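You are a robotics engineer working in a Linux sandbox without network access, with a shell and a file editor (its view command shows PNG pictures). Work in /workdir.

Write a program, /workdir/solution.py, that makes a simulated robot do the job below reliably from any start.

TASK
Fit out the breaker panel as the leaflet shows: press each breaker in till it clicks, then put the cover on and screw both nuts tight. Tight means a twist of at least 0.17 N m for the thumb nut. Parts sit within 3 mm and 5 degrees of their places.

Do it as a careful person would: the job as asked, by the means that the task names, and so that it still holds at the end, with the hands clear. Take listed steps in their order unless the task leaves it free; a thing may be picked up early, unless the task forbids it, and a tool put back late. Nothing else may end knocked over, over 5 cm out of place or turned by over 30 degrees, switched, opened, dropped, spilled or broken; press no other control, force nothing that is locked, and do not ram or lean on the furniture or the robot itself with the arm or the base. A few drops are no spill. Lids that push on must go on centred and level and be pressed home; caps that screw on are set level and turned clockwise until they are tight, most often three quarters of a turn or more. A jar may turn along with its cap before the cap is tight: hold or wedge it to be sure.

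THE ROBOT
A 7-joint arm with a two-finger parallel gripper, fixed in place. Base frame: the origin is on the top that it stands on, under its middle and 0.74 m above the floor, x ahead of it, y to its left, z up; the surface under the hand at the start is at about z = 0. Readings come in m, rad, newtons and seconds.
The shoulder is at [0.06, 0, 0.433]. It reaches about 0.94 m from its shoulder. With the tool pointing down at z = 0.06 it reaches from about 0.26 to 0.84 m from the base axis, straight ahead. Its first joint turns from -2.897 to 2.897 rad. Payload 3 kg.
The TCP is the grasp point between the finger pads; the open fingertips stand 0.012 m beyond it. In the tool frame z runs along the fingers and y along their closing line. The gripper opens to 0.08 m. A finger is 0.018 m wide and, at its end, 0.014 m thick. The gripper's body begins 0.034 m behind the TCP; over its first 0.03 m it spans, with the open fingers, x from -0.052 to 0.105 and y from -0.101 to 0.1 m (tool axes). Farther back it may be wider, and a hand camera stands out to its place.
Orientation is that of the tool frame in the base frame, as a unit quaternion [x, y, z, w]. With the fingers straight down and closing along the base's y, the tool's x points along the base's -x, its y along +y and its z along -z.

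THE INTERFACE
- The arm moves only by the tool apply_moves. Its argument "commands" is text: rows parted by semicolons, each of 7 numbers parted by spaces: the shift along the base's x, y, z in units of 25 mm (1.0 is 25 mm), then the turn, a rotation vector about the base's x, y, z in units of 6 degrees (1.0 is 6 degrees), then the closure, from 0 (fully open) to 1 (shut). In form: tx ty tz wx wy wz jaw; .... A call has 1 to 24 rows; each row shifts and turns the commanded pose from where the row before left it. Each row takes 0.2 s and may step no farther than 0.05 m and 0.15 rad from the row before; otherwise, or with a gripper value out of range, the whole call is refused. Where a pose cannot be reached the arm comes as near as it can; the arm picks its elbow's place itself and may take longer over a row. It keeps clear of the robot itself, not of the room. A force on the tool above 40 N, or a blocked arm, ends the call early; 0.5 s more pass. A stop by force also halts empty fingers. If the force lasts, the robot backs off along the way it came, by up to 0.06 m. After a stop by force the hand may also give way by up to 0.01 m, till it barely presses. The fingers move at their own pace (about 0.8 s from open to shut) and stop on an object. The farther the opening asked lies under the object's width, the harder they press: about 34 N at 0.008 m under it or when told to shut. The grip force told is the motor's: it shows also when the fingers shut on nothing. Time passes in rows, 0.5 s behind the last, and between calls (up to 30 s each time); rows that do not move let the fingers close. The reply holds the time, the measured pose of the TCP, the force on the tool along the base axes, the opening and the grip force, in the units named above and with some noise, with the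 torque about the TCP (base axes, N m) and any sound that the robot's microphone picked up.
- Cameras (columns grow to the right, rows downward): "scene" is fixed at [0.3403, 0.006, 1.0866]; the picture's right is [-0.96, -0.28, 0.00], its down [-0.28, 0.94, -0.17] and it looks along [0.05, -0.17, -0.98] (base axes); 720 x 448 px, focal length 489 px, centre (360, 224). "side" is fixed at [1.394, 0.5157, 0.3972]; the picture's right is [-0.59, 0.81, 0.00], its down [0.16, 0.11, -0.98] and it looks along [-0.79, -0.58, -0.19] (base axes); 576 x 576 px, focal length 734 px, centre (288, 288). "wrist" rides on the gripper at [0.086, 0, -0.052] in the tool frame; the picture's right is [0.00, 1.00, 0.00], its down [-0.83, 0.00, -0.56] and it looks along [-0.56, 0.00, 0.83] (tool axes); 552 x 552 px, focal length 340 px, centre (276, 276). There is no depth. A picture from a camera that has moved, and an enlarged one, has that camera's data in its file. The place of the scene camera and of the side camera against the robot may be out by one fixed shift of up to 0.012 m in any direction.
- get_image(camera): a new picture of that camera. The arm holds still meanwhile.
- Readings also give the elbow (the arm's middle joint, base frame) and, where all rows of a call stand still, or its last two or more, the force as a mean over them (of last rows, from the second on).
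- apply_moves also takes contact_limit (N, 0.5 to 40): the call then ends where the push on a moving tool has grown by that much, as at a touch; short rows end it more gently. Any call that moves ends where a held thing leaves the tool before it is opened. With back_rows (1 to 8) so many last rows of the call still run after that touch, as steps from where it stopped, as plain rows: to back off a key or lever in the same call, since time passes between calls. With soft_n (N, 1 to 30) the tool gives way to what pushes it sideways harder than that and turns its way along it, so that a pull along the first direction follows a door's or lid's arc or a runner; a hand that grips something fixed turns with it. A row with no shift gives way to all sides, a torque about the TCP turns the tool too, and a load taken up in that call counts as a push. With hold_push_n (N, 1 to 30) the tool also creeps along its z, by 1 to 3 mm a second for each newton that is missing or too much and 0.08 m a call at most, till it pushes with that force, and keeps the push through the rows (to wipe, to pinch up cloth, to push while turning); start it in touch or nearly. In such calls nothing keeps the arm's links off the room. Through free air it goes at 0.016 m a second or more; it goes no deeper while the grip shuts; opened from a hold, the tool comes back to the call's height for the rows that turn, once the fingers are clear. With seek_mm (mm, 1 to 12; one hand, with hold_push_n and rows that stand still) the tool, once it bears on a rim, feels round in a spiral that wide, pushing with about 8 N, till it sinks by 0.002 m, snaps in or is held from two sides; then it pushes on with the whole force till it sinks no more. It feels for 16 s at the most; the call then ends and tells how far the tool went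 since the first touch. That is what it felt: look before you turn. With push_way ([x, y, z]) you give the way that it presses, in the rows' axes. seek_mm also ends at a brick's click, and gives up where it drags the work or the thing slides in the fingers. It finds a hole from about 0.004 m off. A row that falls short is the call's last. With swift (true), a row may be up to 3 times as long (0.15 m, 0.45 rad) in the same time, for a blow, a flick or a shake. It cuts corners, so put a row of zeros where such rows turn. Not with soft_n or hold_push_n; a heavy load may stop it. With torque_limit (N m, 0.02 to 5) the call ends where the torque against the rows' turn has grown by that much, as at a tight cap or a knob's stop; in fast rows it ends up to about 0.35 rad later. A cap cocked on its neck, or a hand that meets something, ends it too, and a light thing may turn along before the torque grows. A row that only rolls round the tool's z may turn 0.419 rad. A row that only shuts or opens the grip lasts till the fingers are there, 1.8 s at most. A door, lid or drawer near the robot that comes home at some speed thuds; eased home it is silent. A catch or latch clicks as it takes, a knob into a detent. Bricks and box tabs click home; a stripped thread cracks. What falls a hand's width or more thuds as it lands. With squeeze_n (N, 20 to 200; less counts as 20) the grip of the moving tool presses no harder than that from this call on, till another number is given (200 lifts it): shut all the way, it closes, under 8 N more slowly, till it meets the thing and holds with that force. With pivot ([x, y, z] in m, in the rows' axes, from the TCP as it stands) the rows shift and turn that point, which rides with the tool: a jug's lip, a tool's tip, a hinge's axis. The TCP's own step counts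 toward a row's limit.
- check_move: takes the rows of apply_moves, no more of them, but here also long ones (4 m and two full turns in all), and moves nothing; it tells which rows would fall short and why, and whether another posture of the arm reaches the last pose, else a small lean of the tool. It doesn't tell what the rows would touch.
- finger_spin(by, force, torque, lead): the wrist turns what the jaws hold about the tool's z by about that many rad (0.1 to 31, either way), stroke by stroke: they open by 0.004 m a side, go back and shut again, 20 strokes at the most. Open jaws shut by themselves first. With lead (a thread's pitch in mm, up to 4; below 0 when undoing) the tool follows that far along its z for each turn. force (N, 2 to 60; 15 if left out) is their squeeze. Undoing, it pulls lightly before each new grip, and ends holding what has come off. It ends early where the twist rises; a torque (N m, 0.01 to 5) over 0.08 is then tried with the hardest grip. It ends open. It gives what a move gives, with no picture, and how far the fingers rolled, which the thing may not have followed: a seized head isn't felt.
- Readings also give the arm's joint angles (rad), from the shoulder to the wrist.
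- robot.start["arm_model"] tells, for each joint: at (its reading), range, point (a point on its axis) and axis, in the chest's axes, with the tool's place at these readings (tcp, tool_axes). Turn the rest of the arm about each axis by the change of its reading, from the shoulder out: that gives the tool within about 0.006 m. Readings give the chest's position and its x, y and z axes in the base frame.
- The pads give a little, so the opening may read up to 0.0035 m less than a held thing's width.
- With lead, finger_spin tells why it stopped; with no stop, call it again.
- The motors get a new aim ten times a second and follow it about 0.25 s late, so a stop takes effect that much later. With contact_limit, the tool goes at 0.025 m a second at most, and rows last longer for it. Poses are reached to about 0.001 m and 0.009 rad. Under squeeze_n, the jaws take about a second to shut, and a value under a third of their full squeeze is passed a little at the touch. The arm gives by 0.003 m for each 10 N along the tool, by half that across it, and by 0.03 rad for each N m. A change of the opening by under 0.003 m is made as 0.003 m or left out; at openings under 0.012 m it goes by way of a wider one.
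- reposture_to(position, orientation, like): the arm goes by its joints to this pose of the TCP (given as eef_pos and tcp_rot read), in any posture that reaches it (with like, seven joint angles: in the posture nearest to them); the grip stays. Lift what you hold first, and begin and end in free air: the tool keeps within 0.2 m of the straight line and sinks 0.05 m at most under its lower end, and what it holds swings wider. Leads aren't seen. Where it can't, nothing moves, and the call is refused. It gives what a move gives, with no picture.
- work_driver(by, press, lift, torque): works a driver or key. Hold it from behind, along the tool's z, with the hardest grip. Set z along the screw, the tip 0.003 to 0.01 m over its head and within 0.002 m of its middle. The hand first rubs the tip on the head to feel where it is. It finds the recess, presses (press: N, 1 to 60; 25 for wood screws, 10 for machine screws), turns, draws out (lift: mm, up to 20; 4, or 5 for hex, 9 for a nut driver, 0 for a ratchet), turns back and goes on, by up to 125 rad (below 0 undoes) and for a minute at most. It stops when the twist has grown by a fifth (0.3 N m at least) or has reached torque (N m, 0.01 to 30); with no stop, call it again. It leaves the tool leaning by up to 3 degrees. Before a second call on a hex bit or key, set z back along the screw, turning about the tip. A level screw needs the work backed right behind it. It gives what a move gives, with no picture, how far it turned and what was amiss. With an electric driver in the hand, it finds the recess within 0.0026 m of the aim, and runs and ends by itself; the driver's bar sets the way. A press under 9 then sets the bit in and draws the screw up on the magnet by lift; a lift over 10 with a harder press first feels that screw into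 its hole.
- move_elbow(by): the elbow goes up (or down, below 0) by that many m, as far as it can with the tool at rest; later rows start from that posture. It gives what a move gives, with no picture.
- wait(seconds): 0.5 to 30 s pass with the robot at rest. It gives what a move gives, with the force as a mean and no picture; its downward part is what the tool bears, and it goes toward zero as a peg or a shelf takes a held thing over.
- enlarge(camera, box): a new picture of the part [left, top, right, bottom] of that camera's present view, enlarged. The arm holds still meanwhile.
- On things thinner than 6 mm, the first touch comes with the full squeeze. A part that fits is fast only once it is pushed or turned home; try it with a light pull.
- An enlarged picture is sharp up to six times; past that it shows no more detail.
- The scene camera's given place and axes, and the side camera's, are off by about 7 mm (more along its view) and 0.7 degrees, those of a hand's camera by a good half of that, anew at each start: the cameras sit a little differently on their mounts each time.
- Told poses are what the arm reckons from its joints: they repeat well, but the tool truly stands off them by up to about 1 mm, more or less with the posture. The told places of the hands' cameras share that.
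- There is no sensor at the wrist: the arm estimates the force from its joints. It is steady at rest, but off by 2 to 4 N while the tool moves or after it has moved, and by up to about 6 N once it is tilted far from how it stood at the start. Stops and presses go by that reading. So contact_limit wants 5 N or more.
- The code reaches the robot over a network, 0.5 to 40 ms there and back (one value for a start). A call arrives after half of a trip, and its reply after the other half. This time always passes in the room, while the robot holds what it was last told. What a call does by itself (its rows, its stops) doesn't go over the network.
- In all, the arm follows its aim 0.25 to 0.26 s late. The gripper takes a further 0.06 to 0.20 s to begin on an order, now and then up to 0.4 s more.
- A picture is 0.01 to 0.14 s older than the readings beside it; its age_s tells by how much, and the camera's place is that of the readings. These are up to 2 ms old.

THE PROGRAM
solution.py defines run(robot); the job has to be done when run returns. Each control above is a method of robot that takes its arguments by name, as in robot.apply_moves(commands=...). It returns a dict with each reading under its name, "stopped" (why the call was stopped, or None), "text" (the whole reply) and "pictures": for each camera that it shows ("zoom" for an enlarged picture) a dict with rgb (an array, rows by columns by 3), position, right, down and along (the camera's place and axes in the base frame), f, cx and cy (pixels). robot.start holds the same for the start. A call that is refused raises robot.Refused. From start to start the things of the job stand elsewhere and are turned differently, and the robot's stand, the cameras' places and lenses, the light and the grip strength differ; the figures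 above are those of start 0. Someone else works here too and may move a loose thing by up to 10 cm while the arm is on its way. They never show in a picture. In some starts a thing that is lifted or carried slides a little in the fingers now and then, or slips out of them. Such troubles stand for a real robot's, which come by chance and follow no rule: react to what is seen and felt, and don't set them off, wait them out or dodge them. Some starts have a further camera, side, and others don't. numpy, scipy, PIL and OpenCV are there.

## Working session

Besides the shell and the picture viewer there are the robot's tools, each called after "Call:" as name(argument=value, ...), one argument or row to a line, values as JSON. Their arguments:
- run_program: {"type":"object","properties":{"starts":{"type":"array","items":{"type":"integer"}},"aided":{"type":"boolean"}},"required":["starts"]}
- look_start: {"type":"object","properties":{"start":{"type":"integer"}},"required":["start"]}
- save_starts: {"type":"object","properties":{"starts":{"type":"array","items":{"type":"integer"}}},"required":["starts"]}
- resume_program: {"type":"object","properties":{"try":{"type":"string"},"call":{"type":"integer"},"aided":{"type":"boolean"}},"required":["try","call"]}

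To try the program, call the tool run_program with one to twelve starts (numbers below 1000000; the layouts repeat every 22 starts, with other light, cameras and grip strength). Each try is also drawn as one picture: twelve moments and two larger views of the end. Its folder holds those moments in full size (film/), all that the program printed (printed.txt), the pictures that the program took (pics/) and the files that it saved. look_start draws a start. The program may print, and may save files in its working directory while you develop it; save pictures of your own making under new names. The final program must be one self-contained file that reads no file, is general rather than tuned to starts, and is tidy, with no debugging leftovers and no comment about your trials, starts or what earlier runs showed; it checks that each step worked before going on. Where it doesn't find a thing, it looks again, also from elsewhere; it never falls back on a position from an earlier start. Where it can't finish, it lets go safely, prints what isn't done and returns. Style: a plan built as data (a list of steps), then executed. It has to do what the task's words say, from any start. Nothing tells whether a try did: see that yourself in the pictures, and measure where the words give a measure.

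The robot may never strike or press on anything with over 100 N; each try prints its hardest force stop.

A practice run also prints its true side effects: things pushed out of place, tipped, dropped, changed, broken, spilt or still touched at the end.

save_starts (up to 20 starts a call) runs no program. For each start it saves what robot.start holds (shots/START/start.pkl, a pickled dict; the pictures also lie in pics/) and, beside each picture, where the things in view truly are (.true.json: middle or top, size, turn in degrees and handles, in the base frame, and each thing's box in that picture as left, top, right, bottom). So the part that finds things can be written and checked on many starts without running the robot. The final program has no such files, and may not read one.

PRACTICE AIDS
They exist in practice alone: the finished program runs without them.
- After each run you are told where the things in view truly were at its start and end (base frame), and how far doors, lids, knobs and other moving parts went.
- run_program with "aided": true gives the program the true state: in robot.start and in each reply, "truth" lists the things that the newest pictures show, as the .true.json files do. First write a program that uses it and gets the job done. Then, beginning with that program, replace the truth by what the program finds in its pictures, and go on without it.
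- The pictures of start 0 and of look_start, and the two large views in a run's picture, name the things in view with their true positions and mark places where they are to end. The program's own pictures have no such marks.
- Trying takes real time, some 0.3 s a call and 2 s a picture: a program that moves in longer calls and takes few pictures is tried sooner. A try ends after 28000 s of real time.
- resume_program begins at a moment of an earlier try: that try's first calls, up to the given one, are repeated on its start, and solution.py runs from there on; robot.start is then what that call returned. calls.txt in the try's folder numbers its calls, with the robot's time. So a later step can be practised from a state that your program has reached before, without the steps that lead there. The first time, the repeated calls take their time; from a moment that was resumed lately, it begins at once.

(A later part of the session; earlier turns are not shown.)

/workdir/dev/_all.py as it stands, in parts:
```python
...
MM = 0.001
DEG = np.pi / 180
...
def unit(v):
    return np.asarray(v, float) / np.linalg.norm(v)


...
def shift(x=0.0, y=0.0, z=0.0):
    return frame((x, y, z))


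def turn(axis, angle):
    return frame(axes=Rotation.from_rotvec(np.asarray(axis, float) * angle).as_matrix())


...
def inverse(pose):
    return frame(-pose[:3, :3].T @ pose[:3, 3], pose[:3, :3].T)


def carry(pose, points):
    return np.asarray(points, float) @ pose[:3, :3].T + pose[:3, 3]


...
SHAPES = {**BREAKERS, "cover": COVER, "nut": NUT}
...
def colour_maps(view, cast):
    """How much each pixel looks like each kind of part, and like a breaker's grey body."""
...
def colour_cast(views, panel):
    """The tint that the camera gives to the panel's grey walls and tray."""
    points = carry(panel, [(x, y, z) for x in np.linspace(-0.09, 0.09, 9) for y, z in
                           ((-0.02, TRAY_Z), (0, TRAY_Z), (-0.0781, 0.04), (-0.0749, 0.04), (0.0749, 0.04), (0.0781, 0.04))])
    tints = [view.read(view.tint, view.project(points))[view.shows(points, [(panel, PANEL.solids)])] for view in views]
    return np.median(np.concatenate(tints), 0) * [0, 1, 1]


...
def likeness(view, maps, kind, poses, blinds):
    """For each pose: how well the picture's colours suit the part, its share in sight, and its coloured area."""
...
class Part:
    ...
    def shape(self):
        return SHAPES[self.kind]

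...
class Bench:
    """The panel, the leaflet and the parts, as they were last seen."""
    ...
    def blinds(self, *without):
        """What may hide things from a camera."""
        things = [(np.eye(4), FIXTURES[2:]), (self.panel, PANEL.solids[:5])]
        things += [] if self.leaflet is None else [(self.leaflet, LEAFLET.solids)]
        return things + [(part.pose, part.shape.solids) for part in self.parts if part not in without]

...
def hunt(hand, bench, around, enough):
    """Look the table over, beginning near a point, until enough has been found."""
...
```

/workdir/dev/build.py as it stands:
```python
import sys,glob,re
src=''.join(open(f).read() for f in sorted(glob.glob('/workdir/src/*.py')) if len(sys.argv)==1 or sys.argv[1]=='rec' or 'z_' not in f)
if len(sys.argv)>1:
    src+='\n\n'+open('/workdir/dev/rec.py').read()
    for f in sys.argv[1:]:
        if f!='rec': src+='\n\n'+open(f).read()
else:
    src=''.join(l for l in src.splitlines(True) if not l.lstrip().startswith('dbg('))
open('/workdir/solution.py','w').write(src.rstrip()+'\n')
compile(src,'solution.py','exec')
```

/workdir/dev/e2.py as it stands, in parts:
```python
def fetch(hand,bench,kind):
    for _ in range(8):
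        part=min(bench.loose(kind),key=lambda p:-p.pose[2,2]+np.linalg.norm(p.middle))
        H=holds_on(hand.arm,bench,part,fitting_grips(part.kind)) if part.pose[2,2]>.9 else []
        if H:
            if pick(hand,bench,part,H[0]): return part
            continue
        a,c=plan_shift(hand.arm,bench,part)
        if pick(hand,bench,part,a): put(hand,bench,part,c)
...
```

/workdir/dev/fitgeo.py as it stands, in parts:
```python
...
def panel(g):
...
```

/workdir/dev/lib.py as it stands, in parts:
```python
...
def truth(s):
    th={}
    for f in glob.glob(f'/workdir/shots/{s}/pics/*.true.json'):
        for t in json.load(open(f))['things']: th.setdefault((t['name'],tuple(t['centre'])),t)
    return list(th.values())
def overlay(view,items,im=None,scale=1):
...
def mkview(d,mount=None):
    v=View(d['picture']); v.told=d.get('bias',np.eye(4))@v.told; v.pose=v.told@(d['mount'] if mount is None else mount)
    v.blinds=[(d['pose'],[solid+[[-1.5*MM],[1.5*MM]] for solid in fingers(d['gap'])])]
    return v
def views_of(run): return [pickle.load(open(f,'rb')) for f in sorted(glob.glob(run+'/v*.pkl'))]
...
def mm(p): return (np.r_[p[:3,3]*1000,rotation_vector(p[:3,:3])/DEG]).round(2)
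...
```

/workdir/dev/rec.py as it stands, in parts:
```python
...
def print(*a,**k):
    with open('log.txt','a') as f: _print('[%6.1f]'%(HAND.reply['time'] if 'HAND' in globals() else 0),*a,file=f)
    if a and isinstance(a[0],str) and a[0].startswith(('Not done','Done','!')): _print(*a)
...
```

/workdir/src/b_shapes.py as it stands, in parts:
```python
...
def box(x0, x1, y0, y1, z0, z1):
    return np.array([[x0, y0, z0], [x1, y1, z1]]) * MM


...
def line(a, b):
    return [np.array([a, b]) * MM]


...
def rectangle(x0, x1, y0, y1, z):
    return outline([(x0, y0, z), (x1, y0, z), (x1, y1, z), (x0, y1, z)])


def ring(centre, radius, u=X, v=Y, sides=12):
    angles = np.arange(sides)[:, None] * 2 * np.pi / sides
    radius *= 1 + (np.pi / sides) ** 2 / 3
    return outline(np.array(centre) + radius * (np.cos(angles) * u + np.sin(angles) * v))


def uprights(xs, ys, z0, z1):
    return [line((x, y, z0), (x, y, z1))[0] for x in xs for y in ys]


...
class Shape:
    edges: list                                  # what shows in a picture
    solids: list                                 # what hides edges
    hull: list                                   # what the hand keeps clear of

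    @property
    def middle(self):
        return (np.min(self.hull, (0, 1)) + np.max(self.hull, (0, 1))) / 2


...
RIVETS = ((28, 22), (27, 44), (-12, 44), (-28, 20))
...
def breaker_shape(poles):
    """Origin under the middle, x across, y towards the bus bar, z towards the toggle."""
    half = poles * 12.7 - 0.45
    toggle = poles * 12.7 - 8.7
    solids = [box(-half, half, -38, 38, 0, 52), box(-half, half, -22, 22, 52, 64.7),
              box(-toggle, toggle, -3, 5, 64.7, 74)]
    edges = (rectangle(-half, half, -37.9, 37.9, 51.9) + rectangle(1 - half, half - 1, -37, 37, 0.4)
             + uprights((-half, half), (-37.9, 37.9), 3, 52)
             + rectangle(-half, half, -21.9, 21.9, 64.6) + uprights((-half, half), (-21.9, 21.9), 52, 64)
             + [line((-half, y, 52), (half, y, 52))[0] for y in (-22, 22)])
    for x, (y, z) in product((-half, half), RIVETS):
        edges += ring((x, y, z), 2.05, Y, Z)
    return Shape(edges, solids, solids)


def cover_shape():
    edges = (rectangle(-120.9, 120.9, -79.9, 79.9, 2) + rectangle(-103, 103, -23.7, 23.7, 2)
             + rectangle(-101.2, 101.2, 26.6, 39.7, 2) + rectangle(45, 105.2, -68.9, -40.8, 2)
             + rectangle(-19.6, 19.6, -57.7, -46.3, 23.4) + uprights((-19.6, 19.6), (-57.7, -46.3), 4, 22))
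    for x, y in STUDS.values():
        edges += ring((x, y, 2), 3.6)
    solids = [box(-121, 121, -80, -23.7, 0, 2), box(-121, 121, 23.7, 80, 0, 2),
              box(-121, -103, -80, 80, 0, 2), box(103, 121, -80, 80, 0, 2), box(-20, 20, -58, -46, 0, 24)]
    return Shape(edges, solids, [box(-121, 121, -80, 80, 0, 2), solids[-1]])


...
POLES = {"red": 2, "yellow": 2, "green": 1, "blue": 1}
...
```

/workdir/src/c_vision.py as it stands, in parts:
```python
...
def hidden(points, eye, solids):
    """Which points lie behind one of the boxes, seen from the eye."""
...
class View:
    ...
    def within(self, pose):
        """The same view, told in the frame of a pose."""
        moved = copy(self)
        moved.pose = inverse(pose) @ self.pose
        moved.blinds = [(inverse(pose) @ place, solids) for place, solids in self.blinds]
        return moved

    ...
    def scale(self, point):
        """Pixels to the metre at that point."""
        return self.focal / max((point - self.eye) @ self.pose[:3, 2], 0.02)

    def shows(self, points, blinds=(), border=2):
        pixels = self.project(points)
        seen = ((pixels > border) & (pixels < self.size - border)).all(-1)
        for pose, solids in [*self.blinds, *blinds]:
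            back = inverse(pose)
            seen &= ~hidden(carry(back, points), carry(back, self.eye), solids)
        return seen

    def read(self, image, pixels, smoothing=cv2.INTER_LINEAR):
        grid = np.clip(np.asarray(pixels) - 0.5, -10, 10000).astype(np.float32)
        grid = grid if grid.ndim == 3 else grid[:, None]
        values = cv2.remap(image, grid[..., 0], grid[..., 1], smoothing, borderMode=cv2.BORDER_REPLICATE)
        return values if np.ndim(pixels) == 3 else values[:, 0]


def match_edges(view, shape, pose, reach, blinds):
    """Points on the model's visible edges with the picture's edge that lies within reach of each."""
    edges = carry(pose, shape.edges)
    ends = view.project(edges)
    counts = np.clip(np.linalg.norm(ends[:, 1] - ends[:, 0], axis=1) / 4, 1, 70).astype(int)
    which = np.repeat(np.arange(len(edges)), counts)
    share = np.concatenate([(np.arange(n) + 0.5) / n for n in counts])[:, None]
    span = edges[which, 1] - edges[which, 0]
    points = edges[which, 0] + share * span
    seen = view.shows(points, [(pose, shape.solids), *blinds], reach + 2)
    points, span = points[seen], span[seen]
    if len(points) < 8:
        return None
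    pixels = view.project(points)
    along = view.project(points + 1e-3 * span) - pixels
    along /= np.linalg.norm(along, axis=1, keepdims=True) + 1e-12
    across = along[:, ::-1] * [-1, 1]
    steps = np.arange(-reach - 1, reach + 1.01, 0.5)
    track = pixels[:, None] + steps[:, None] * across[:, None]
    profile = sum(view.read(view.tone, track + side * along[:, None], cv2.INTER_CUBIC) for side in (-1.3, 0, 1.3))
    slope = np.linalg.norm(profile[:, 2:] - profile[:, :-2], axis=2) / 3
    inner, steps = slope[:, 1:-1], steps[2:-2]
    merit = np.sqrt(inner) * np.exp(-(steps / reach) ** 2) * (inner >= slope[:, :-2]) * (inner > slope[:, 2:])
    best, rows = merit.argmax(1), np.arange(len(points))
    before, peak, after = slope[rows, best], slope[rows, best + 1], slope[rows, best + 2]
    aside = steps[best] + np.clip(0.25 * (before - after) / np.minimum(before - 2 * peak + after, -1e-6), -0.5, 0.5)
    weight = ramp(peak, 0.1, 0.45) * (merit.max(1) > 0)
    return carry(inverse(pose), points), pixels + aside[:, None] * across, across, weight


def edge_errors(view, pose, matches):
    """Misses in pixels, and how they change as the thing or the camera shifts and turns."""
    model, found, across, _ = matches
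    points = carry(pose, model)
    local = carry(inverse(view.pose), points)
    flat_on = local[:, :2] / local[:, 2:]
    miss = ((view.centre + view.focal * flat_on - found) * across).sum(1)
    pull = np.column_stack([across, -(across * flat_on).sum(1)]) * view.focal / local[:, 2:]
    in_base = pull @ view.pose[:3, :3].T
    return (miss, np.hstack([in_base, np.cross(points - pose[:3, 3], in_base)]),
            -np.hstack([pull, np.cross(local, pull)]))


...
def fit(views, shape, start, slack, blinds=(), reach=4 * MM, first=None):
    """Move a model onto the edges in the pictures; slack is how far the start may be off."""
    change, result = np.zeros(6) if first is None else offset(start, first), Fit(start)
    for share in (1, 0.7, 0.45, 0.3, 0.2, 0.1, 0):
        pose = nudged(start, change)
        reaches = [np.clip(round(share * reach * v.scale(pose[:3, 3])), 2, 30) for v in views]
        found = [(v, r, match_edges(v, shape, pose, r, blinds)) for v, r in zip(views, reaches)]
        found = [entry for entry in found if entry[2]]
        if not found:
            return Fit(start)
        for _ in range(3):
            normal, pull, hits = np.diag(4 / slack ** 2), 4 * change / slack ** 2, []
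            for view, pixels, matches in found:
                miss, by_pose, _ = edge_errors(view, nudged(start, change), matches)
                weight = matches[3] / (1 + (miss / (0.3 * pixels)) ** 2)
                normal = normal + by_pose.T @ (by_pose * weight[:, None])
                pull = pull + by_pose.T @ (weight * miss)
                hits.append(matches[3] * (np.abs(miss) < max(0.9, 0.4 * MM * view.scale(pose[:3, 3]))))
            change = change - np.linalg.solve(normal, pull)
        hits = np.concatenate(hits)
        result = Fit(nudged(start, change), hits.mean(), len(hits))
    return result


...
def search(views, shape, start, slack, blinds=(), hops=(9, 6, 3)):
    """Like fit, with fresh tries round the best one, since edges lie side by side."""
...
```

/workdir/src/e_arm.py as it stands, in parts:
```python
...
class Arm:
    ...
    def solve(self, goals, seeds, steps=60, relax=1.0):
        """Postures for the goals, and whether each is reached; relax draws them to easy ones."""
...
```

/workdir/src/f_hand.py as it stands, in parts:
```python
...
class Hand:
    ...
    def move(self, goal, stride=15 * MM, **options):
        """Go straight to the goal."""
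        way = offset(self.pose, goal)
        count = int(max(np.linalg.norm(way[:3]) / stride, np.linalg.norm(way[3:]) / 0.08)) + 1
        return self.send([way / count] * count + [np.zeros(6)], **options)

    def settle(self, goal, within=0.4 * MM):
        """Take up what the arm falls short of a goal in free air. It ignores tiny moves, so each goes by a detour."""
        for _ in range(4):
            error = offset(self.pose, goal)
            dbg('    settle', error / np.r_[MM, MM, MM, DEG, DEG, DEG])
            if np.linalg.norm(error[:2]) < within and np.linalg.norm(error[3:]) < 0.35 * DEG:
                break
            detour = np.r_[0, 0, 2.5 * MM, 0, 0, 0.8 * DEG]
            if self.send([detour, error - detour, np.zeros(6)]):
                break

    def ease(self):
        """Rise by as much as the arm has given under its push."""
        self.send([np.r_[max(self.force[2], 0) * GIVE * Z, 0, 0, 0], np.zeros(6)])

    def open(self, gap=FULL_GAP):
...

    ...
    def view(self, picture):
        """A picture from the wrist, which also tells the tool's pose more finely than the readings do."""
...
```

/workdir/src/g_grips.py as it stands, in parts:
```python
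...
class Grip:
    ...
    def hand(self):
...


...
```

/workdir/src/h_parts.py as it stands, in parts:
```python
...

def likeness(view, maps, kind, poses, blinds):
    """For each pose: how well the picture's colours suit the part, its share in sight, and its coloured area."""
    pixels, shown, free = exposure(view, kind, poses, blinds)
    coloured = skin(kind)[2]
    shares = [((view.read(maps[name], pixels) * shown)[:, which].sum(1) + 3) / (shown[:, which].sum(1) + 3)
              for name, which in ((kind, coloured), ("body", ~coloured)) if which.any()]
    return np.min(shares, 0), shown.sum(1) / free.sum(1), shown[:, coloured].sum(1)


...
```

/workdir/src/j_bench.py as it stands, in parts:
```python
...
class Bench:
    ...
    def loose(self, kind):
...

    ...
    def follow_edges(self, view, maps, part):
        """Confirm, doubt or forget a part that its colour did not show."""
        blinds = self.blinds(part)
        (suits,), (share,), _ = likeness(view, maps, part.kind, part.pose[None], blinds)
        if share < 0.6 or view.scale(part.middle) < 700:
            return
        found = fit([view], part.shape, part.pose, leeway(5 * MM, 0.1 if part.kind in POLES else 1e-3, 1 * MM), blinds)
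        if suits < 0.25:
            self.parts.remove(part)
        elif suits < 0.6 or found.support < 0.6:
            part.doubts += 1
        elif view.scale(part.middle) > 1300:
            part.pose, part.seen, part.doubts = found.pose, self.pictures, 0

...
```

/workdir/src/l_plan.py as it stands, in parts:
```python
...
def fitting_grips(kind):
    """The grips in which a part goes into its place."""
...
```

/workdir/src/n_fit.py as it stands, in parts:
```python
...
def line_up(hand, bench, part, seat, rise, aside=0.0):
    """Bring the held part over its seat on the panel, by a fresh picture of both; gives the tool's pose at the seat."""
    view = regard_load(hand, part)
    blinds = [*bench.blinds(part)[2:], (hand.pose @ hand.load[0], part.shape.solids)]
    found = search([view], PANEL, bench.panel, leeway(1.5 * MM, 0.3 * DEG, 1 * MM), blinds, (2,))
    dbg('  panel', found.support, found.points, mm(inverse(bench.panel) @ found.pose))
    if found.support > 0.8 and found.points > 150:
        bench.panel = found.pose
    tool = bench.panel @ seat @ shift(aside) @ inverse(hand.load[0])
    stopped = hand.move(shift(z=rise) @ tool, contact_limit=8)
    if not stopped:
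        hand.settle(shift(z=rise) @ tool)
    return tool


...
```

```bash
cd /workdir && grep -v "STOPPED" runs/013_start14/log.txt | cut -c1-150 | head -120
```

```text
[  48.3] missing []
[  48.3] pick red w 0.044 lean 20.154 cost 1.41 at [ 0.6476 -0.1494  0.0231]
[  61.0]   hover v 19 True 0.741 [ 1.68 -0.7  -0.22 -0.14  0.03 -0.05]
[  68.1]   shut 0.044 38.1 [ 1.9 -1.6  0.9] [ 0.28 -0.9  -0.4   0.01  0.12  0.21]
[  70.2]   in hand v 20 0.945 109 [ 0.21 -0.22 -0.59 -0.05  0.35 -0.33] gap 0.044 [ 1.9 -0.8 -1.3]
[  73.9]   in hand v 21 0.992 123 [-0.46  0.06  0.64 -0.28 -0.31 -0.26] gap 0.044 [ 0.  -1.9 -5.2]
[  78.3]   put False [ 0.0782  0.3741 -1.7959] [ 0.5 -1.4 -2.4]
[  81.3]   stands v 22 True 0.748 [-0.73  0.04 -2.12 -0.07 -0.04  0.35]
[  81.3] pick red w 0.044 lean 0.085 cost 0.001 at [ 0.6198 -0.1438  0.0359]
[  88.0]   hover v 23 True 0.742 [-0.29  0.28  0.46 -0.01  0.08  0.05]
[  94.4]   shut 0.044 37.8 [ 0.3  1.1 -0.6] [-0.52  0.53  0.59 -0.   -0.03 -0.2 ]
[  96.5]   in hand v 24 0.857 308 [ 0.45 -0.14 -0.79 -0.09 -0.69  0.19] gap 0.044 [ 0.8  0.1 -2.7]
[ 100.1]   in hand v 25 0.72 309 [-0.48 -0.04 -0.1   0.06  0.52  0.18] gap 0.044 [ 1.4  0.3 -1.1]
[ 100.1]   panel 0.973 413 [ 0.09 -0.2  -0.23 -0.02  0.05 -0.02]
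[ 101.8]     settle [-0.4577 -0.2277 -0.0495 -0.017  -0.1151  0.3795]
[ 102.9]     settle [ 0.4423  0.3723  0.2505 -0.0179 -0.1152 -0.0788]
[ 104.0]     settle [-0.5577 -0.2277 -0.1495 -0.0181 -0.1152 -0.1934]
[ 105.2]     settle [ 0.7423  0.0723 -0.2495  0.0965 -0.0002  0.0355]
[ 109.5]   in hand v 26 0.749 308 [ 0.14  0.11 -0.05  0.04  0.16 -0.21] gap 0.044 [ 1.4 -0.9 -1.5]
[ 109.5]   panel 0.946 317 [-0.22 -0.24  0.38 -0.03  0.02  0.01]
[ 110.8]     settle [-0.5169  0.3701 -0.5007  0.1682 -0.1739 -0.0478]
[ 111.9]     settle [ 0.2831 -0.4299  0.7993 -0.1763  0.2839 -0.0474]
[ 113.0]     settle [-0.0169  0.4701 -0.0007  0.2828 -0.1738 -0.0479]
[ 114.1]     settle [ 0.3831  0.2701 -0.2007 -0.5194 -0.175  -0.1621]
[ 117.1]   touch 0.901 [0.5 0.2 2.9]
[ 122.6]    [apply_moves t=123.5] heard: snap  [-5.8, 5.0, 24.0]
[ 123.5]   pressed True 0.001 [-5.8  5.  24. ]
[ 128.3] after red True 0.774 [ 0.7   0.2  -0.09  0.1  -0.74 -0.15]
[ 128.3] pick green w 0.065 lean 15.23 cost 1.076 at [ 0.59   -0.2962  0.0105]
[ 134.1]   hover v 28 True 0.947 [ 1.36 -0.41  0.26  0.05  0.03  0.07]
[ 141.0]   shut 0.065 38.1 [ 0.8  0.  -0.7] [ 0.9  -0.03  0.14  0.08  0.32  0.08]
[ 143.2]   in hand v 29 0.931 204 [-1.08 -0.12  0.08 -0.2  -0.6  -0.  ] gap 0.065 [ 1.7 -0.1  0.1]
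[ 144.4]   in hand v 30 0.929 205 [-0.04 -0.01  0.02 -0.25  0.01 -0.23] gap 0.065 [ 1.4 -0.4 -1.5]
[ 148.8]   put False [ 0.0592  0.5284 -1.3433] [0.8 0.3 1.5]
[ 152.0]   stands v 31 True 0.935 [-1.51 -0.35  0.42  0.06 -0.04  0.13]
[ 152.0] pick green w 0.044 lean 30.037 cost 2.06 at [ 0.6198 -0.1435  0.0119]
[ 163.2]   hover v 32 True 0.935 [0. 0. 0. 0. 0. 0.]
[ 169.9]   shut 0.044 37.8 [0.5 0.5 0.8] [ 0.29 -0.04 -0.18  0.29  0.1  -0.04]
[ 172.0]   in hand v 33 0.981 104 [-0.62 -0.32  0.02 -0.36  0.01  0.23] gap 0.044 [ 0.5 -1.3 -1.3]
[ 180.4]   in hand v 34 1.0 104 [ 0.08  0.14 -0.03  0.11  0.02  0.19] gap 0.044 [ 0.3 -0.7 -3.2]
[ 185.0]   put False [-0.1958 -0.583  -2.2609] [ 0.1 -1.3  1.6]
[ 188.2]   stands v 35 True 0.722 [ 0.33 -0.79 -2.32 -0.05 -0.01  0.34]
[ 188.2] pick green w 0.044 lean 0.054 cost 0.001 at [ 0.6189 -0.1443  0.0359]
[ 194.9]   hover v 36 True 0.796 [-0.66  0.07  0.01 -0.02  0.1   0.1 ]
[ 201.3]   shut 0.043 38.1 [1.7 0.1 0.7] [ 0.28  0.65 -0.02 -0.11 -0.23  0.1 ]
[ 203.4]   in hand v 37 0.932 264 [ 0.33 -0.15 -0.72  0.03 -0.78 -0.1 ] gap 0.043 [ 1.  -0.4 -1.2]
[ 206.3]   in hand v 38 0.737 264 [-1.33 -0.07  0.26 -0.01  1.99  0.04] gap 0.043 [ 0.5 -0.1 -0.7]
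[ 206.3]   panel 0.974 525 [ 0.6   0.56 -0.3   0.01 -0.01 -0.02]
[ 207.9]     settle [ 0.0659 -0.1349  0.4761  0.3928 -0.0201  0.0609]
[ 209.0]     settle [-0.3341  0.2651 -0.2239  0.1625  0.0946  0.1732]
[ 210.1]     settle [-0.3341  0.4651 -0.1239 -0.407  -0.0196 -0.1764]
[ 211.2]     settle [ 0.3659 -0.5349 -0.2239 -0.0642  0.3239 -0.0581]
[ 215.6]   in hand v 39 0.787 263 [-0.11 -0.08 -0.06 -0.18  0.36 -0.09] gap 0.043 [ 2.   1.1 -1.9]
[ 215.6]   panel 0.958 373 [-0.19 -0.45  0.17 -0.   -0.   -0.01]
[ 216.8]     settle [ 0.4539 -0.3177  0.1797 -0.237  -0.0324 -0.0496]
[ 217.9]     settle [-0.1461  0.5823 -0.2203  0.2202  0.3108  0.0707]
[ 219.0]     settle [ 0.4539 -0.3177  0.0797 -0.24   -0.0321  0.1795]
[ 220.1]     settle [-0.1461  0.3823  0.1797 -0.2339 -0.0326 -0.2787]
[ 223.0]   touch 0.92 [1.1 1.3 5.6]
[ 228.4]    [apply_moves t=229.4] heard: snap  [-3.3, 3.3, 24.4]
[ 229.4]   pressed True -0.78 [-3.3  3.3 24.4]
[ 233.7] after green True 0.894 [-0.8   0.33 -0.59  0.09  0.33 -0.22]
[ 233.7] pick blue w 0.025 lean 30.11 cost 1.103 at [ 0.4783 -0.2259  0.0368]
[ 240.8]   hover v 41 True 0.656 [-2.72 -3.1  -0.06 -0.04 -0.01 -0.67]
[ 240.8] pick blue w 0.044 lean 0.148 cost 0.92 at [ 0.4809 -0.2227  0.0367]
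[ 245.8]   hover v 42 True 0.677 [-0.51  0.54 -0.49  0.02 -0.02 -0.37]
[ 252.8]   shut 0.043 37.9 [ 0.9 -0.7  0.8] [-1.16 -0.1   0.72  0.14  0.19  0.14]
[ 254.9]   in hand v 43 0.672 265 [ 0.17 -0.07 -0.87 -0.12  0.01 -0.14] gap 0.043 [ 4.3  0.3 -0.8]
[ 257.6]   in hand v 44 0.67 263 [ 0.3  -0.07  0.06  0.08 -2.06 -0.09] gap 0.043 [ 0.5  0.  -1.2]
[ 257.6]   panel 0.986 514 [-0.25  0.35 -0.14 -0.03  0.02 -0.01]
[ 259.2]     settle [ 0.1655 -0.3693 -0.3016  0.0336  0.3568  0.2081]
[ 260.3]     settle [ 0.0655  0.5307  0.4984  0.0258 -0.3304 -0.1357]
[ 261.4]     settle [-0.2345  0.3307 -0.8016  0.0302 -0.2159  0.0934]
[ 262.5]     settle [ 0.2655 -0.8693  0.5984  0.0317  0.4714  0.0936]
[ 266.9]   in hand v 45 0.802 264 [ 0.48 -0.02 -0.1  -0.05 -0.65 -0.12] gap 0.043 [ 0.9 -0.2 -1.4]
[ 266.9]   panel 0.952 446 [ 0.14 -0.11  0.01  0.01 -0.04 -0.04]
[ 268.0]     settle [ 0.3549 -0.0348 -0.2289  0.3148  0.0145 -0.0735]
[ 269.8]   touch 0.929 [ 0.2 -0.1 -0.5]
[ 270.9]    [apply_moves t=271.8] heard: snap  [-0.7, 2.5, 7.2]
[ 271.8]   pressed True -0.271 [-0.7  2.5  7.2]
[ 276.1] after blue True 0.908 [-0.2   0.12 -0.31  0.13  0.32 -0.11]
[ 276.1] pick green w 0.044 lean 20.124 cost 1.596 at [ 0.6755 -0.2987  0.0122]
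[ 281.0]   hover v 47 True 0.709 [-0.44  2.05 -0.99 -0.39 -0.12 -0.03]
[ 287.8]   shut 0.044 38.1 [0.7 0.3 0.5] [ 0.13 -0.09 -0.73 -0.11 -0.28  0.25]
[ 289.9]   in hand v 48 0.969 138 [-1.07  0.27  0.5   0.17  0.61  0.4 ] gap 0.044 [ 0.4  0.7 -1.3]
[ 295.5]   in hand v 49 0.971 138 [ 0.95 -0.34 -0.57 -0.    0.31 -0.24] gap 0.044 [-1.  -0.9 -2.9]
[ 299.9]   put False [ 0.0525 -0.0015 -2.1151] [-1.7 -0.3 -0.3]
[ 303.1]   stands v 50 True 0.712 [-0.48 -0.35 -2.23  0.02 -0.02  0.16]
[ 303.1] pick green w 0.044 lean 0.025 cost 0.009 at [ 0.6046 -0.1754  0.0357]
[ 309.9]   hover v 51 True 0.767 [-0.45  0.34  0.58  0.01  0.08 -0.03]
[ 316.7]   shut 0.043 37.9 [0.2 0.1 0.7] [ 0.19 -0.18 -0.02 -0.07 -0.09  0.13]
[ 318.9]   in hand v 52 0.88 266 [ 0.91 -0.16 -0.5   0.06 -1.3  -0.01] gap 0.043 [ 1.1 -0.1 -1.7]
[ 324.9]   in hand v 53 0.704 265 [-1.44 -0.01  0.32 -0.06  2.21 -0.05] gap 0.043 [ 1.9 -0.8 -0.5]
[ 324.9]   panel 0.983 470 [-0.24  0.13 -0.09 -0.01  0.06  0.05]
[ 326.5]     settle [ 0.1246 -0.0432  0.4101  0.2969  0.1237 -0.2923]
[ 327.6]     settle [-0.0754 -0.4432  0.2101 -0.3951  0.1238  0.2752]
[ 328.7]     settle [ 0.3246  0.3568 -0.4899  0.2969  0.1237 -0.2923]
[ 329.8]     settle [-0.3754 -0.1432  0.0101 -0.1662 -0.3347  0.2767]
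[ 334.2]   in hand v 54 0.769 263 [ 0.63 -0.1   0.01 -0.14 -1.15 -0.04] gap 0.043 [ 0.7 -0.4 -0.8]
[ 334.2]   panel 0.956 477 [ 0.24 -0.3   0.32 -0.   -0.08 -0.03]
[ 335.4]     settle [ 0.1218  0.5588 -0.1427 -0.1849 -0.3629 -0.0207]
[ 336.5]     settle [-0.0782 -0.9412  0.1573  0.1596 -0.0194  0.0927]
[ 337.6]     settle [ 0.1218  0.5588  0.0573  0.1596 -0.0194  0.0927]
[ 338.7]     settle [ 0.9218 -0.2412 -0.5427 -0.0697  0.2099 -0.0214]
[ 341.5]   touch 0.543 [ 1.7 -1.1  1. ]
[ 345.2]    [apply_moves t=346.1] heard: snap  [-2.7, 2.2, 18.2]
[ 346.1]   pressed True -0.457 [-2.7  2.2 18.2]
[ 350.6] after green True 0.898 [-0.4   0.27 -0.82  0.17  0.29 -0.04]
```

```bash
cd /workdir && cat > dev/t.py <<'E'
exec(open('/workdir/dev/lib.py').read())
D=views_of('runs/013_start14')
for k,d in enumerate(D):
    if d['bench'] and k>5 and 'yellow' not in [p[0] for p in d['bench'][2]] and 'yellow' in [p[0] for p in D[k-1]['bench'][2]]: print('lost after view',k)
ims=[]
for n,kind in ((24,'red'),(25,'red'),(37,'green'),(38,'green')):
    d=D[n-1]; v=mkview(d).within(d['pose']); g=inverse(fitting_grips(kind)[0].pose)
    f=search([v],SHAPES[kind],d['load'][0],np.array([6*MM,1*MM,6*MM,1.5*DEG,12*DEG,1.5*DEG]),(),(4,2))
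    print(n,f.support,mm(f.pose@inverse(g)))
    im=overlay(v,[(SHAPES[kind],f.pose)],scale=2)
    ims.append(im[330:1000,170:940])
cv2.imwrite('v/m.png',np.vstack([np.hstack(ims[:2]),np.hstack(ims[2:])]))
E
python3 dev/t.py
```

```text
lost after view 32
24 0.85714287 [ 0.45 -0.14 -0.79 -0.09 -0.69  0.19]
25 0.72014326 [-0.03 -0.17 -0.9  -0.03 -0.17  0.37]
37 0.9318182 [ 0.33 -0.15 -0.72  0.03 -0.78 -0.1 ]
38 0.73734593 [-1.03 -0.22 -0.47  0.02  1.21 -0.06]
```

View /workdir/v/m.png

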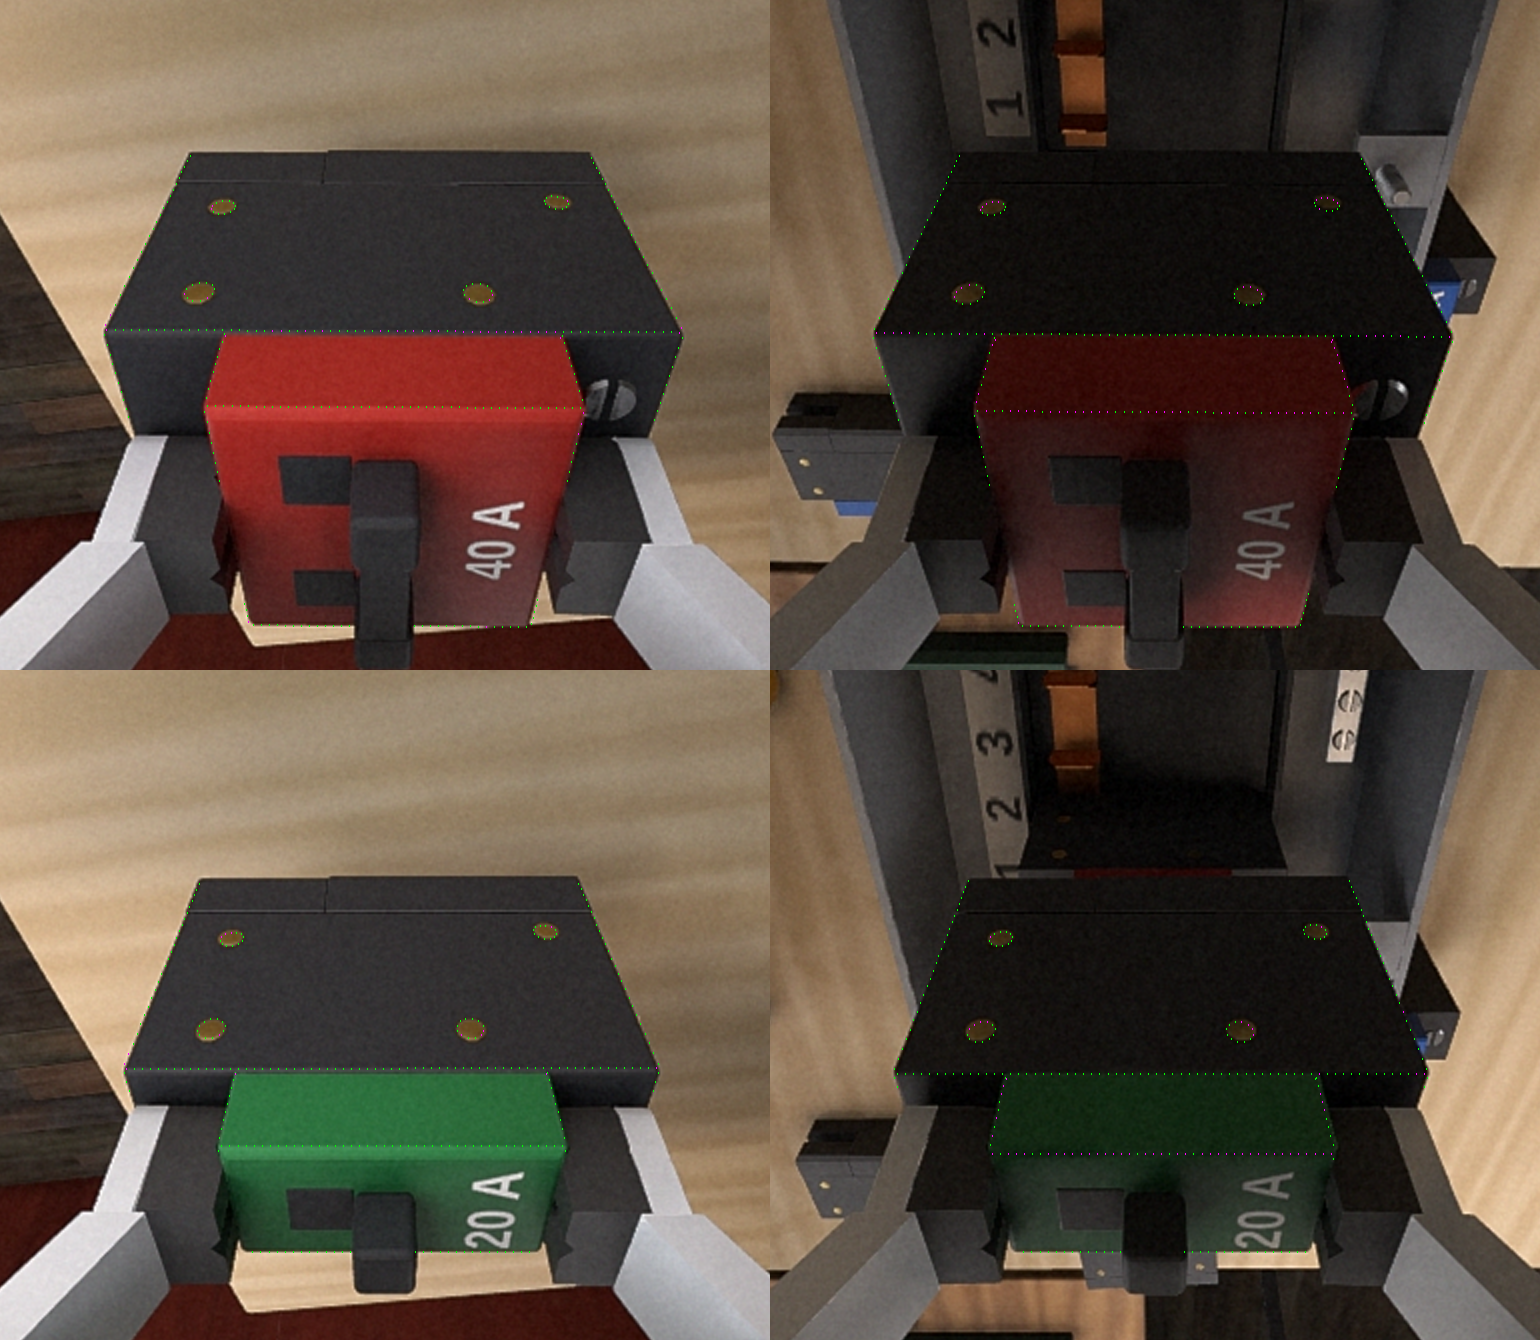

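```bash
cd /workdir && python3 - <<'E'
p='src/c_vision.py'; s=open(p).read()
s=s.replace('''    points, span = points[seen], span[seen]
''','''    points, span, rounded = points[seen], span[seen], which[seen] < shape.rounded
''')
s=s.replace('''    return carry(inverse(pose), points), pixels + aside[:, None] * across, across, weight
''','''    model, eye = carry(inverse(pose), points), carry(inverse(pose), view.eye)
    # Where a rounded edge is not an outline, its place in the picture depends on the light.
    trust = np.where(rounded & hidden(model + 0.03 * (model - eye), eye, shape.solids), 0.1, 1)
    return model, pixels + aside[:, None] * across, across, weight, trust
''')
s=s.replace("    model, found, across, _ = matches\n","    model, found, across = matches[:3]\n")
s=s.replace("weight = matches[3] / (1 + (miss / (0.3 * pixels)) ** 2)","weight = matches[3] * matches[4] / (1 + (miss / (0.3 * pixels)) ** 2)")
open(p,'w').write(s)
p='src/b_shapes.py'; s=open(p).read()
s=s.replace('''    hull: list                                   # what the hand keeps clear of
''','''    hull: list                                   # what the hand keeps clear of
    rounded: int = 0                             # so many of the first edges are not sharp
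''')
open(p,'w').write(s)
E
cat > dev/t.py <<'E'
exec(open('/workdir/dev/lib.py').read())
from scipy.optimize import least_squares
D=views_of('runs/013_start14')
names='side end top capside capend captop bottom rivx rivr'.split()
def mk(poles,p):
    half=poles*12.7-0.45; toggle=poles*12.7-8.7
    a,e,t,ca,ce,ct,bz,rx,rr=p
    solids=[box(-half,half,-38,38,0,52),box(-half,half,-22,22,52,64.7),box(-toggle,toggle,-3,5,64.7,74)]
    edges=(rectangle(-half+a,half-a,-e,e,t)+rectangle(-half+a,half-a,-e,e,bz)+uprights((-half+a,half-a),(-e,e),3,52)
       +rectangle(-half+ca,half-ca,-ce,ce,ct)+uprights((-half+ca,half-ca),(-ce,ce),52,64))
    n=len(edges)
    edges+=[line((-half,y,52),(half,y,52))[0] for y in(-22,22)]
    for x,(y,z) in product((-half-rx,half+rx),RIVETS): edges+=ring((x,y,z),rr,Y,Z)
    return Shape(edges,solids,solids,n)
p0=np.array([0.1,37.9,51.9,0.1,21.9,64.7,1.5,0.2,2.05])
# data: in-hand views and close views of lying/standing breakers
data=[]
for n,d in enumerate(D,1):
    if not d['bench'] or n<8: continue
    v=mkview(d)
    if d['load'] is not None:
        kind='red' if d['load'][1][0][1,0]>.02 else 'green'
        data.append([n,v.within(d['pose']),POLES[kind],d['load'][0],[],True])
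    else:
        for k,pose,f in d['bench'][2]:
            c=carry(pose,(0,0,.037))
            if k in POLES and not f and v.scale(c)>1500 and v.shows(c[None],border=80)[0]: data.append([n,v,POLES[k],pose,[],False])
p=p0.copy(); slack=np.array([5*MM]*3+[5*DEG]*3)
for it in range(3):
    S={k:mk(k,p) for k in(1,2)}; rows=[]; H=np.diag(1/np.array([.3,.3,.3,.3,.3,.3,2,.5,.3])**2)*.1; g=H@(p-p0); used=0
    for e in data:
        n,v,k,pose,bl,ih=e; f=fit([v],S[k],pose,slack,bl,3*MM); e[3]=f.pose
        if f.support<0.6: continue
        used+=1
        m=match_edges(v,S[k],f.pose,3,bl); miss,J,_=edge_errors(v,f.pose,m)
        E0=np.array(S[k].edges); A=E0[:,0];B=E0[:,1]; t=np.einsum('nki,ki->nk',m[0][:,None]-A,B-A)/((B-A)**2).sum(1); dist=np.linalg.norm(m[0][:,None]-A-np.clip(t,0,1)[...,None]*(B-A),axis=2); w=dist.argmin(1); t=t[np.arange(len(w)),w][:,None]
        Jp=[]
        for i in range(len(p)):
            q=p.copy(); q[i]+=0.05; E1=np.array(mk(k,q).edges); pts=E1[w,0]+t*(E1[w,1]-E1[w,0]); Jp.append((edge_errors(v,f.pose,(pts,*m[1:]))[0]-miss)/0.05)
        Jp=np.array(Jp).T; wt=m[3]*m[4]/(1+(miss/.7)**2)
        N=J.T@(J*wt[:,None]); K=np.linalg.solve(N+np.diag(4/slack**2),J.T@(np.c_[Jp,miss]*wt[:,None])); R=np.c_[Jp,miss]-J@K
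        H=H+R[:,:-1].T@(R[:,:-1]*wt[:,None]); g=g+R[:,:-1].T@(R[:,-1]*wt)
    p=p-np.linalg.solve(H,g); print(used,dict(zip(names,p.round(2).tolist())))
g=inverse(fitting_grips('red')[0].pose)
for n,v,k,pose,bl,ih in data:
    if ih and pose[2,2]<-.99:
        f=fit([v],mk(k,p),pose,np.array([6*MM,1*MM,6*MM,1.5*DEG,12*DEG,1.5*DEG]),(),3*MM); print(n,round(float(f.support),2),mm(f.pose@inverse(g if f.pose[0,0]*g[0,0]>0 else g@turn(Z,np.pi))))
E
python3 dev/t.py
```

```text
33 {'side': 0.2, 'end': 37.69, 'top': 51.78, 'capside': 0.1, 'capend': 21.89, 'captop': 64.41, 'bottom': 1.59, 'rivx': 0.11, 'rivr': 2.17}
33 {'side': 0.25, 'end': 37.63, 'top': 51.78, 'capside': 0.06, 'capend': 21.91, 'captop': 64.33, 'bottom': 1.68, 'rivx': 0.03, 'rivr': 2.19}
33 {'side': 0.28, 'end': 37.55, 'top': 51.9, 'capside': 0.06, 'capend': 21.9, 'captop': 64.31, 'bottom': 1.84, 'rivx': -0.08, 'rivr': 2.2}
24 0.8 [ 0.68 -0.12 -1.38 -0.04 -0.24  0.25]
25 0.82 [ 0.79 -0.14 -1.5   0.01 -0.35  0.32]
26 0.78 [ 0.74 -0.12 -1.4   0.08 -0.29  0.38]
37 0.86 [ 0.31 -0.13 -1.32  0.08  0.41  0.  ]
38 0.84 [ 0.45 -0.09 -1.37  0.14  0.23  0.04]
39 0.83 [ 0.5  -0.1  -1.41  0.12  0.23  0.02]
43 0.75 [ 1.57 -0.15 -1.77 -0.24 -0.76 -0.35]
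44 0.76 [ 1.74 -0.13 -1.66 -0.03 -2.57 -0.21]
45 0.8 [ 1.82 -0.12 -1.64 -0.05 -2.72 -0.28]
52 0.88 [ 0.95 -0.16 -1.11  0.07 -0.14 -0.05]
53 0.79 [ 0.92 -0.11 -1.11  0.12 -0.09 -0.02]
54 0.86 [ 0.9  -0.1  -0.98  0.13 -0.17 -0.02]
```

```bash
cd /workdir && python3 - <<'E'
p='src/b_shapes.py'; s=open(p).read()
a=s.index("    edges = (rectangle(-half, half, -37.9"); b=s.index("def cover_shape")
s=s[:a]+'''    side = half - 0.15
    rounded = (rectangle(-side, side, -37.8, 37.8, 51.8) + rectangle(-side, side, -37.8, 37.8, 1.6)
               + uprights((-side, side), (-37.8, 37.8), 3, 52)
               + rectangle(-side, side, -21.9, 21.9, 64.5) + uprights((-side, side), (-21.9, 21.9), 52, 64))
    sharp = [line((-half, y, 52), (half, y, 52))[0] for y in (-22, 22)]
    for x, (y, z) in product((-half - 0.1, half + 0.1), RIVETS):
        sharp += ring((x, y, z), 2.15, Y, Z)
    return Shape(rounded + sharp, solids, solids, len(rounded))


'''+s[b:]
open(p,'w').write(s)
E
cat > dev/t.py <<'E'
exec(open('/workdir/dev/lib.py').read())
D=views_of('runs/013_start14'); d=D[31]; v=mkview(d)
b=Bench(d['bench'][0]); b.leaflet=d['bench'][1]; b.parts=[Part(k,p,fitted=f) for k,p,f in d['bench'][2]]; b.cast=colour_cast([mkview(x,d['mount']) for x in D[:4]],b.panel)
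maps=colour_maps(v,b.cast)
for p in b.parts:
    if p.kind!='cover': print(p.kind,likeness(v,maps,p.kind,p.pose[None],b.blinds(p)),v.scale(p.middle))
im=overlay(v,[(p.shape,p.pose) for p in b.parts]); cv2.imwrite('v/m.png',np.hstack([im,np.dstack([maps['body'],maps['green'],maps['yellow']])*255]))
E
python3 dev/t.py
```

```text
yellow (array([0.074]), array([1.]), array([37.756])) 846.5781138615843
blue (array([0.943]), array([1.]), array([956.658])) 1078.0979690767615
nut (array([0.747]), array([1.]), array([271.037])) 890.0668096969931
nut (array([1.]), array([0.]), array([0.])) 646.5111272398494
red (array([0.885]), array([0.175]), array([797.622])) 878.3566625161491
green (array([0.818]), array([1.]), array([5094.622])) 1855.435557228008
green (array([0.99]), array([0.766]), array([581.553])) 1454.500521438394
blue (array([0.661]), array([0.823]), array([651.663])) 988.1790597681019[ WARN:0@0.483] global loadsave.cpp:1063 imwrite_ Unsupported depth image for selected encoder is fallbacked to CV_8U.
```

View /workdir/v/m.png

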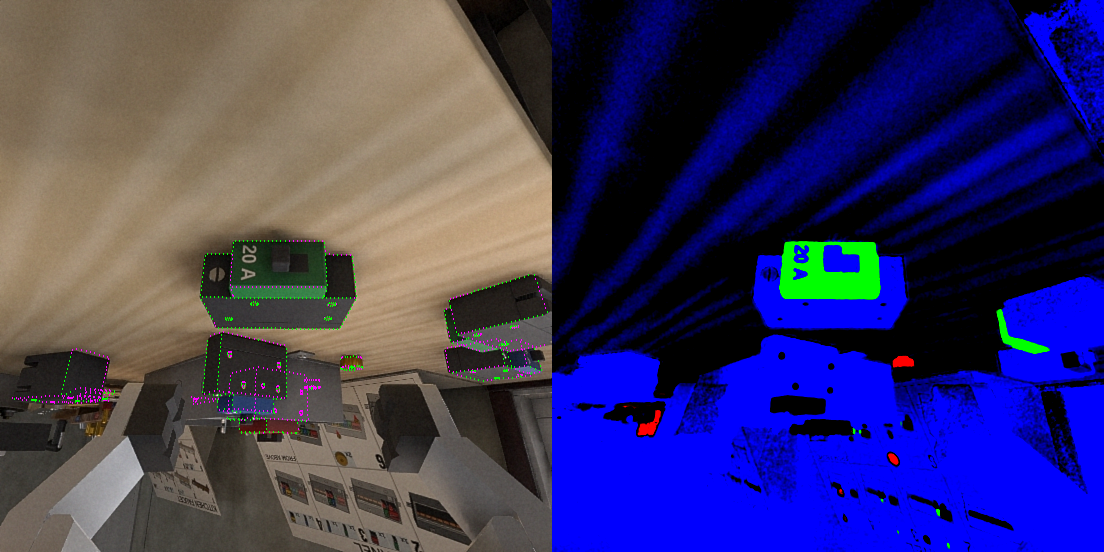

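```bash
cd /workdir && python3 - <<'E'
exec(open('/workdir/dev/lib.py').read())
for s in (0,14): print([(t['name'],t.get('size'),t.get('turn',t.get('yaw'))) for t in truth(s) if 'cover' in t['name']])
p='src/h_parts.py'; s=open(p).read()
s=s.replace('''def likeness(view, maps, kind, poses, blinds):
    """For each pose: how well the picture's colours suit the part, its share in sight, and its coloured area."""''','''def likeness(view, maps, kind, poses, blinds, sliver=3):
    """For each pose: how well the picture's colours suit the part, its share in sight, and its coloured area.

    A colour of which fewer pixels should show than a sliver has gets the benefit of the doubt.
    """''').replace("[:, which].sum(1) + 3) / (shown[:, which].sum(1) + 3)","[:, which].sum(1) + sliver) / (shown[:, which].sum(1) + sliver)")
open(p,'w').write(s)
p='src/j_bench.py'; s=open(p).read()
s=s.replace('''        blinds = self.blinds(part)
        (suits,), (share,), _ = likeness(view, maps, part.kind, part.pose[None], blinds)
        if share < 0.6 or view.scale(part.middle) < 700:
            return
''','''        blinds, sharpness = self.blinds(part), view.scale(part.middle)
        (suits,), (share,), _ = likeness(view, maps, part.kind, part.pose[None], blinds, (9 * MM * sharpness) ** 2)
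        if share < 0.6 or sharpness < 700 or unit(view.eye - part.middle)[2] < 0.25:
            return
''').replace("elif view.scale(part.middle) > 1300:","elif sharpness > 1300:").replace("if suits < 0.25:\n            self.parts.remove(part)\n        elif","if suits < 0.3:\n            self.parts.remove(part)\n        elif")
open(p,'w').write(s)
p='src/f_hand.py'; s=open(p).read()
a=s.index('    def settle('); b=s.index('    def ease(')
s=s[:a]+s[b:]
open(p,'w').write(s)
p='src/n_fit.py'; s=open(p).read()
s=s.replace('''    stopped = hand.move(shift(z=rise) @ tool, contact_limit=8)
    if not stopped:
        hand.settle(shift(z=rise) @ tool)
''','''    hand.move(shift(z=rise) @ tool, contact_limit=8)
''')
open(p,'w').write(s)
p='dev/e2.py'; s=open(p).read()
s=s.replace("        part=min(bench.loose","        hunt(hand,bench,bench.panel[:3,3],lambda:bench.loose(kind))\n        part=min(bench.loose")
open(p,'w').write(s)
E
python3 dev/build.py dev/e2.py
```

```text
[('panel cover', [0.242, 0.16, 0.024], 111.0), ('cover rest', [0.11, 0.236, 0.018], -159.0)]
[('panel cover', [0.242, 0.16, 0.024], 92.0), ('cover rest', [0.11, 0.236, 0.018], -178.0)]
```

Call:
run_program(
  starts=[14],
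  aided=true,
)

```text
start 14: the program crashed; ended at 531 s after 370 calls; force stops 0; side effects: none; picture: runs/014_start14/film.png
truly, at the start (base frame, m): panel cover middle [0.076, -0.274, 0.03], turned 92.0 degrees; red double breaker middle [0.648, -0.15, 0.025], turned 130.0 degrees; green breaker middle [0.59, -0.296, 0.012], turned 62.0 degrees; blue breaker middle [0.482, -0.224, 0.037], turned -179.0 degrees; green breaker middle [0.676, -0.297, 0.012], turned -149.0 degrees; yellow double breaker middle [0.275, -0.117, 0.025], turned -92.0 degrees; blue breaker middle [0.627, -0.43, 0.012], turned 26.0 degrees; thumb nut middle [0.507, -0.347, 0.007], turned -109.0 degrees; thumb nut middle [0.366, -0.429, 0.007], turned -51.0 degrees; panel leaflet middle [0.312, -0.567, 0.133], turned -179.0 degrees; cover rest middle [0.076, -0.274, 0.009], turned -178.0 degrees; blue knob middle [-0.065, -0.365, 0.019], turned 0.0 degrees; blue cartridge middle [-0.065, -0.275, 0.027], turned -110.0 degrees
truly, at the end (base frame, m): panel cover middle [0.35, -0.295, 0.079], turned 180.0 degrees; red double breaker middle [0.426, -0.295, 0.051], turned -180.0 degrees; green breaker middle [0.388, -0.295, 0.051], turned 180.0 degrees; blue breaker middle [0.363, -0.295, 0.051], turned -180.0 degrees; green breaker middle [0.337, -0.295, 0.051], turned 180.0 degrees; yellow double breaker middle [0.299, -0.295, 0.051], turned -180.0 degrees; blue breaker middle [0.261, -0.295, 0.051], turned -180.0 degrees; thumb nut middle [0.507, -0.347, 0.007], turned -109.0 degrees; thumb nut middle [0.366, -0.429, 0.007], turned -51.0 degrees; cover rest middle [0.075, -0.274, 0.009], turned -178.0 degrees; panel leaflet middle [0.312, -0.567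, 0.133], turned -179.0 degrees; blue cartridge middle [-0.065, -0.275, 0.027], turned -110.0 degrees; bonnet nut middle [-0.065, -0.19, 0.006], turned 0.0 degrees
Traceback (most recent call last):
  File "solution.py", line 1598, in run
    part=fetch(hand,bench,kind)
  File "solution.py", line 1590, in fetch
    a,c=plan_shift(hand.arm,bench,part)
    ^^^
TypeError: cannot unpack non-iterable NoneType object
```

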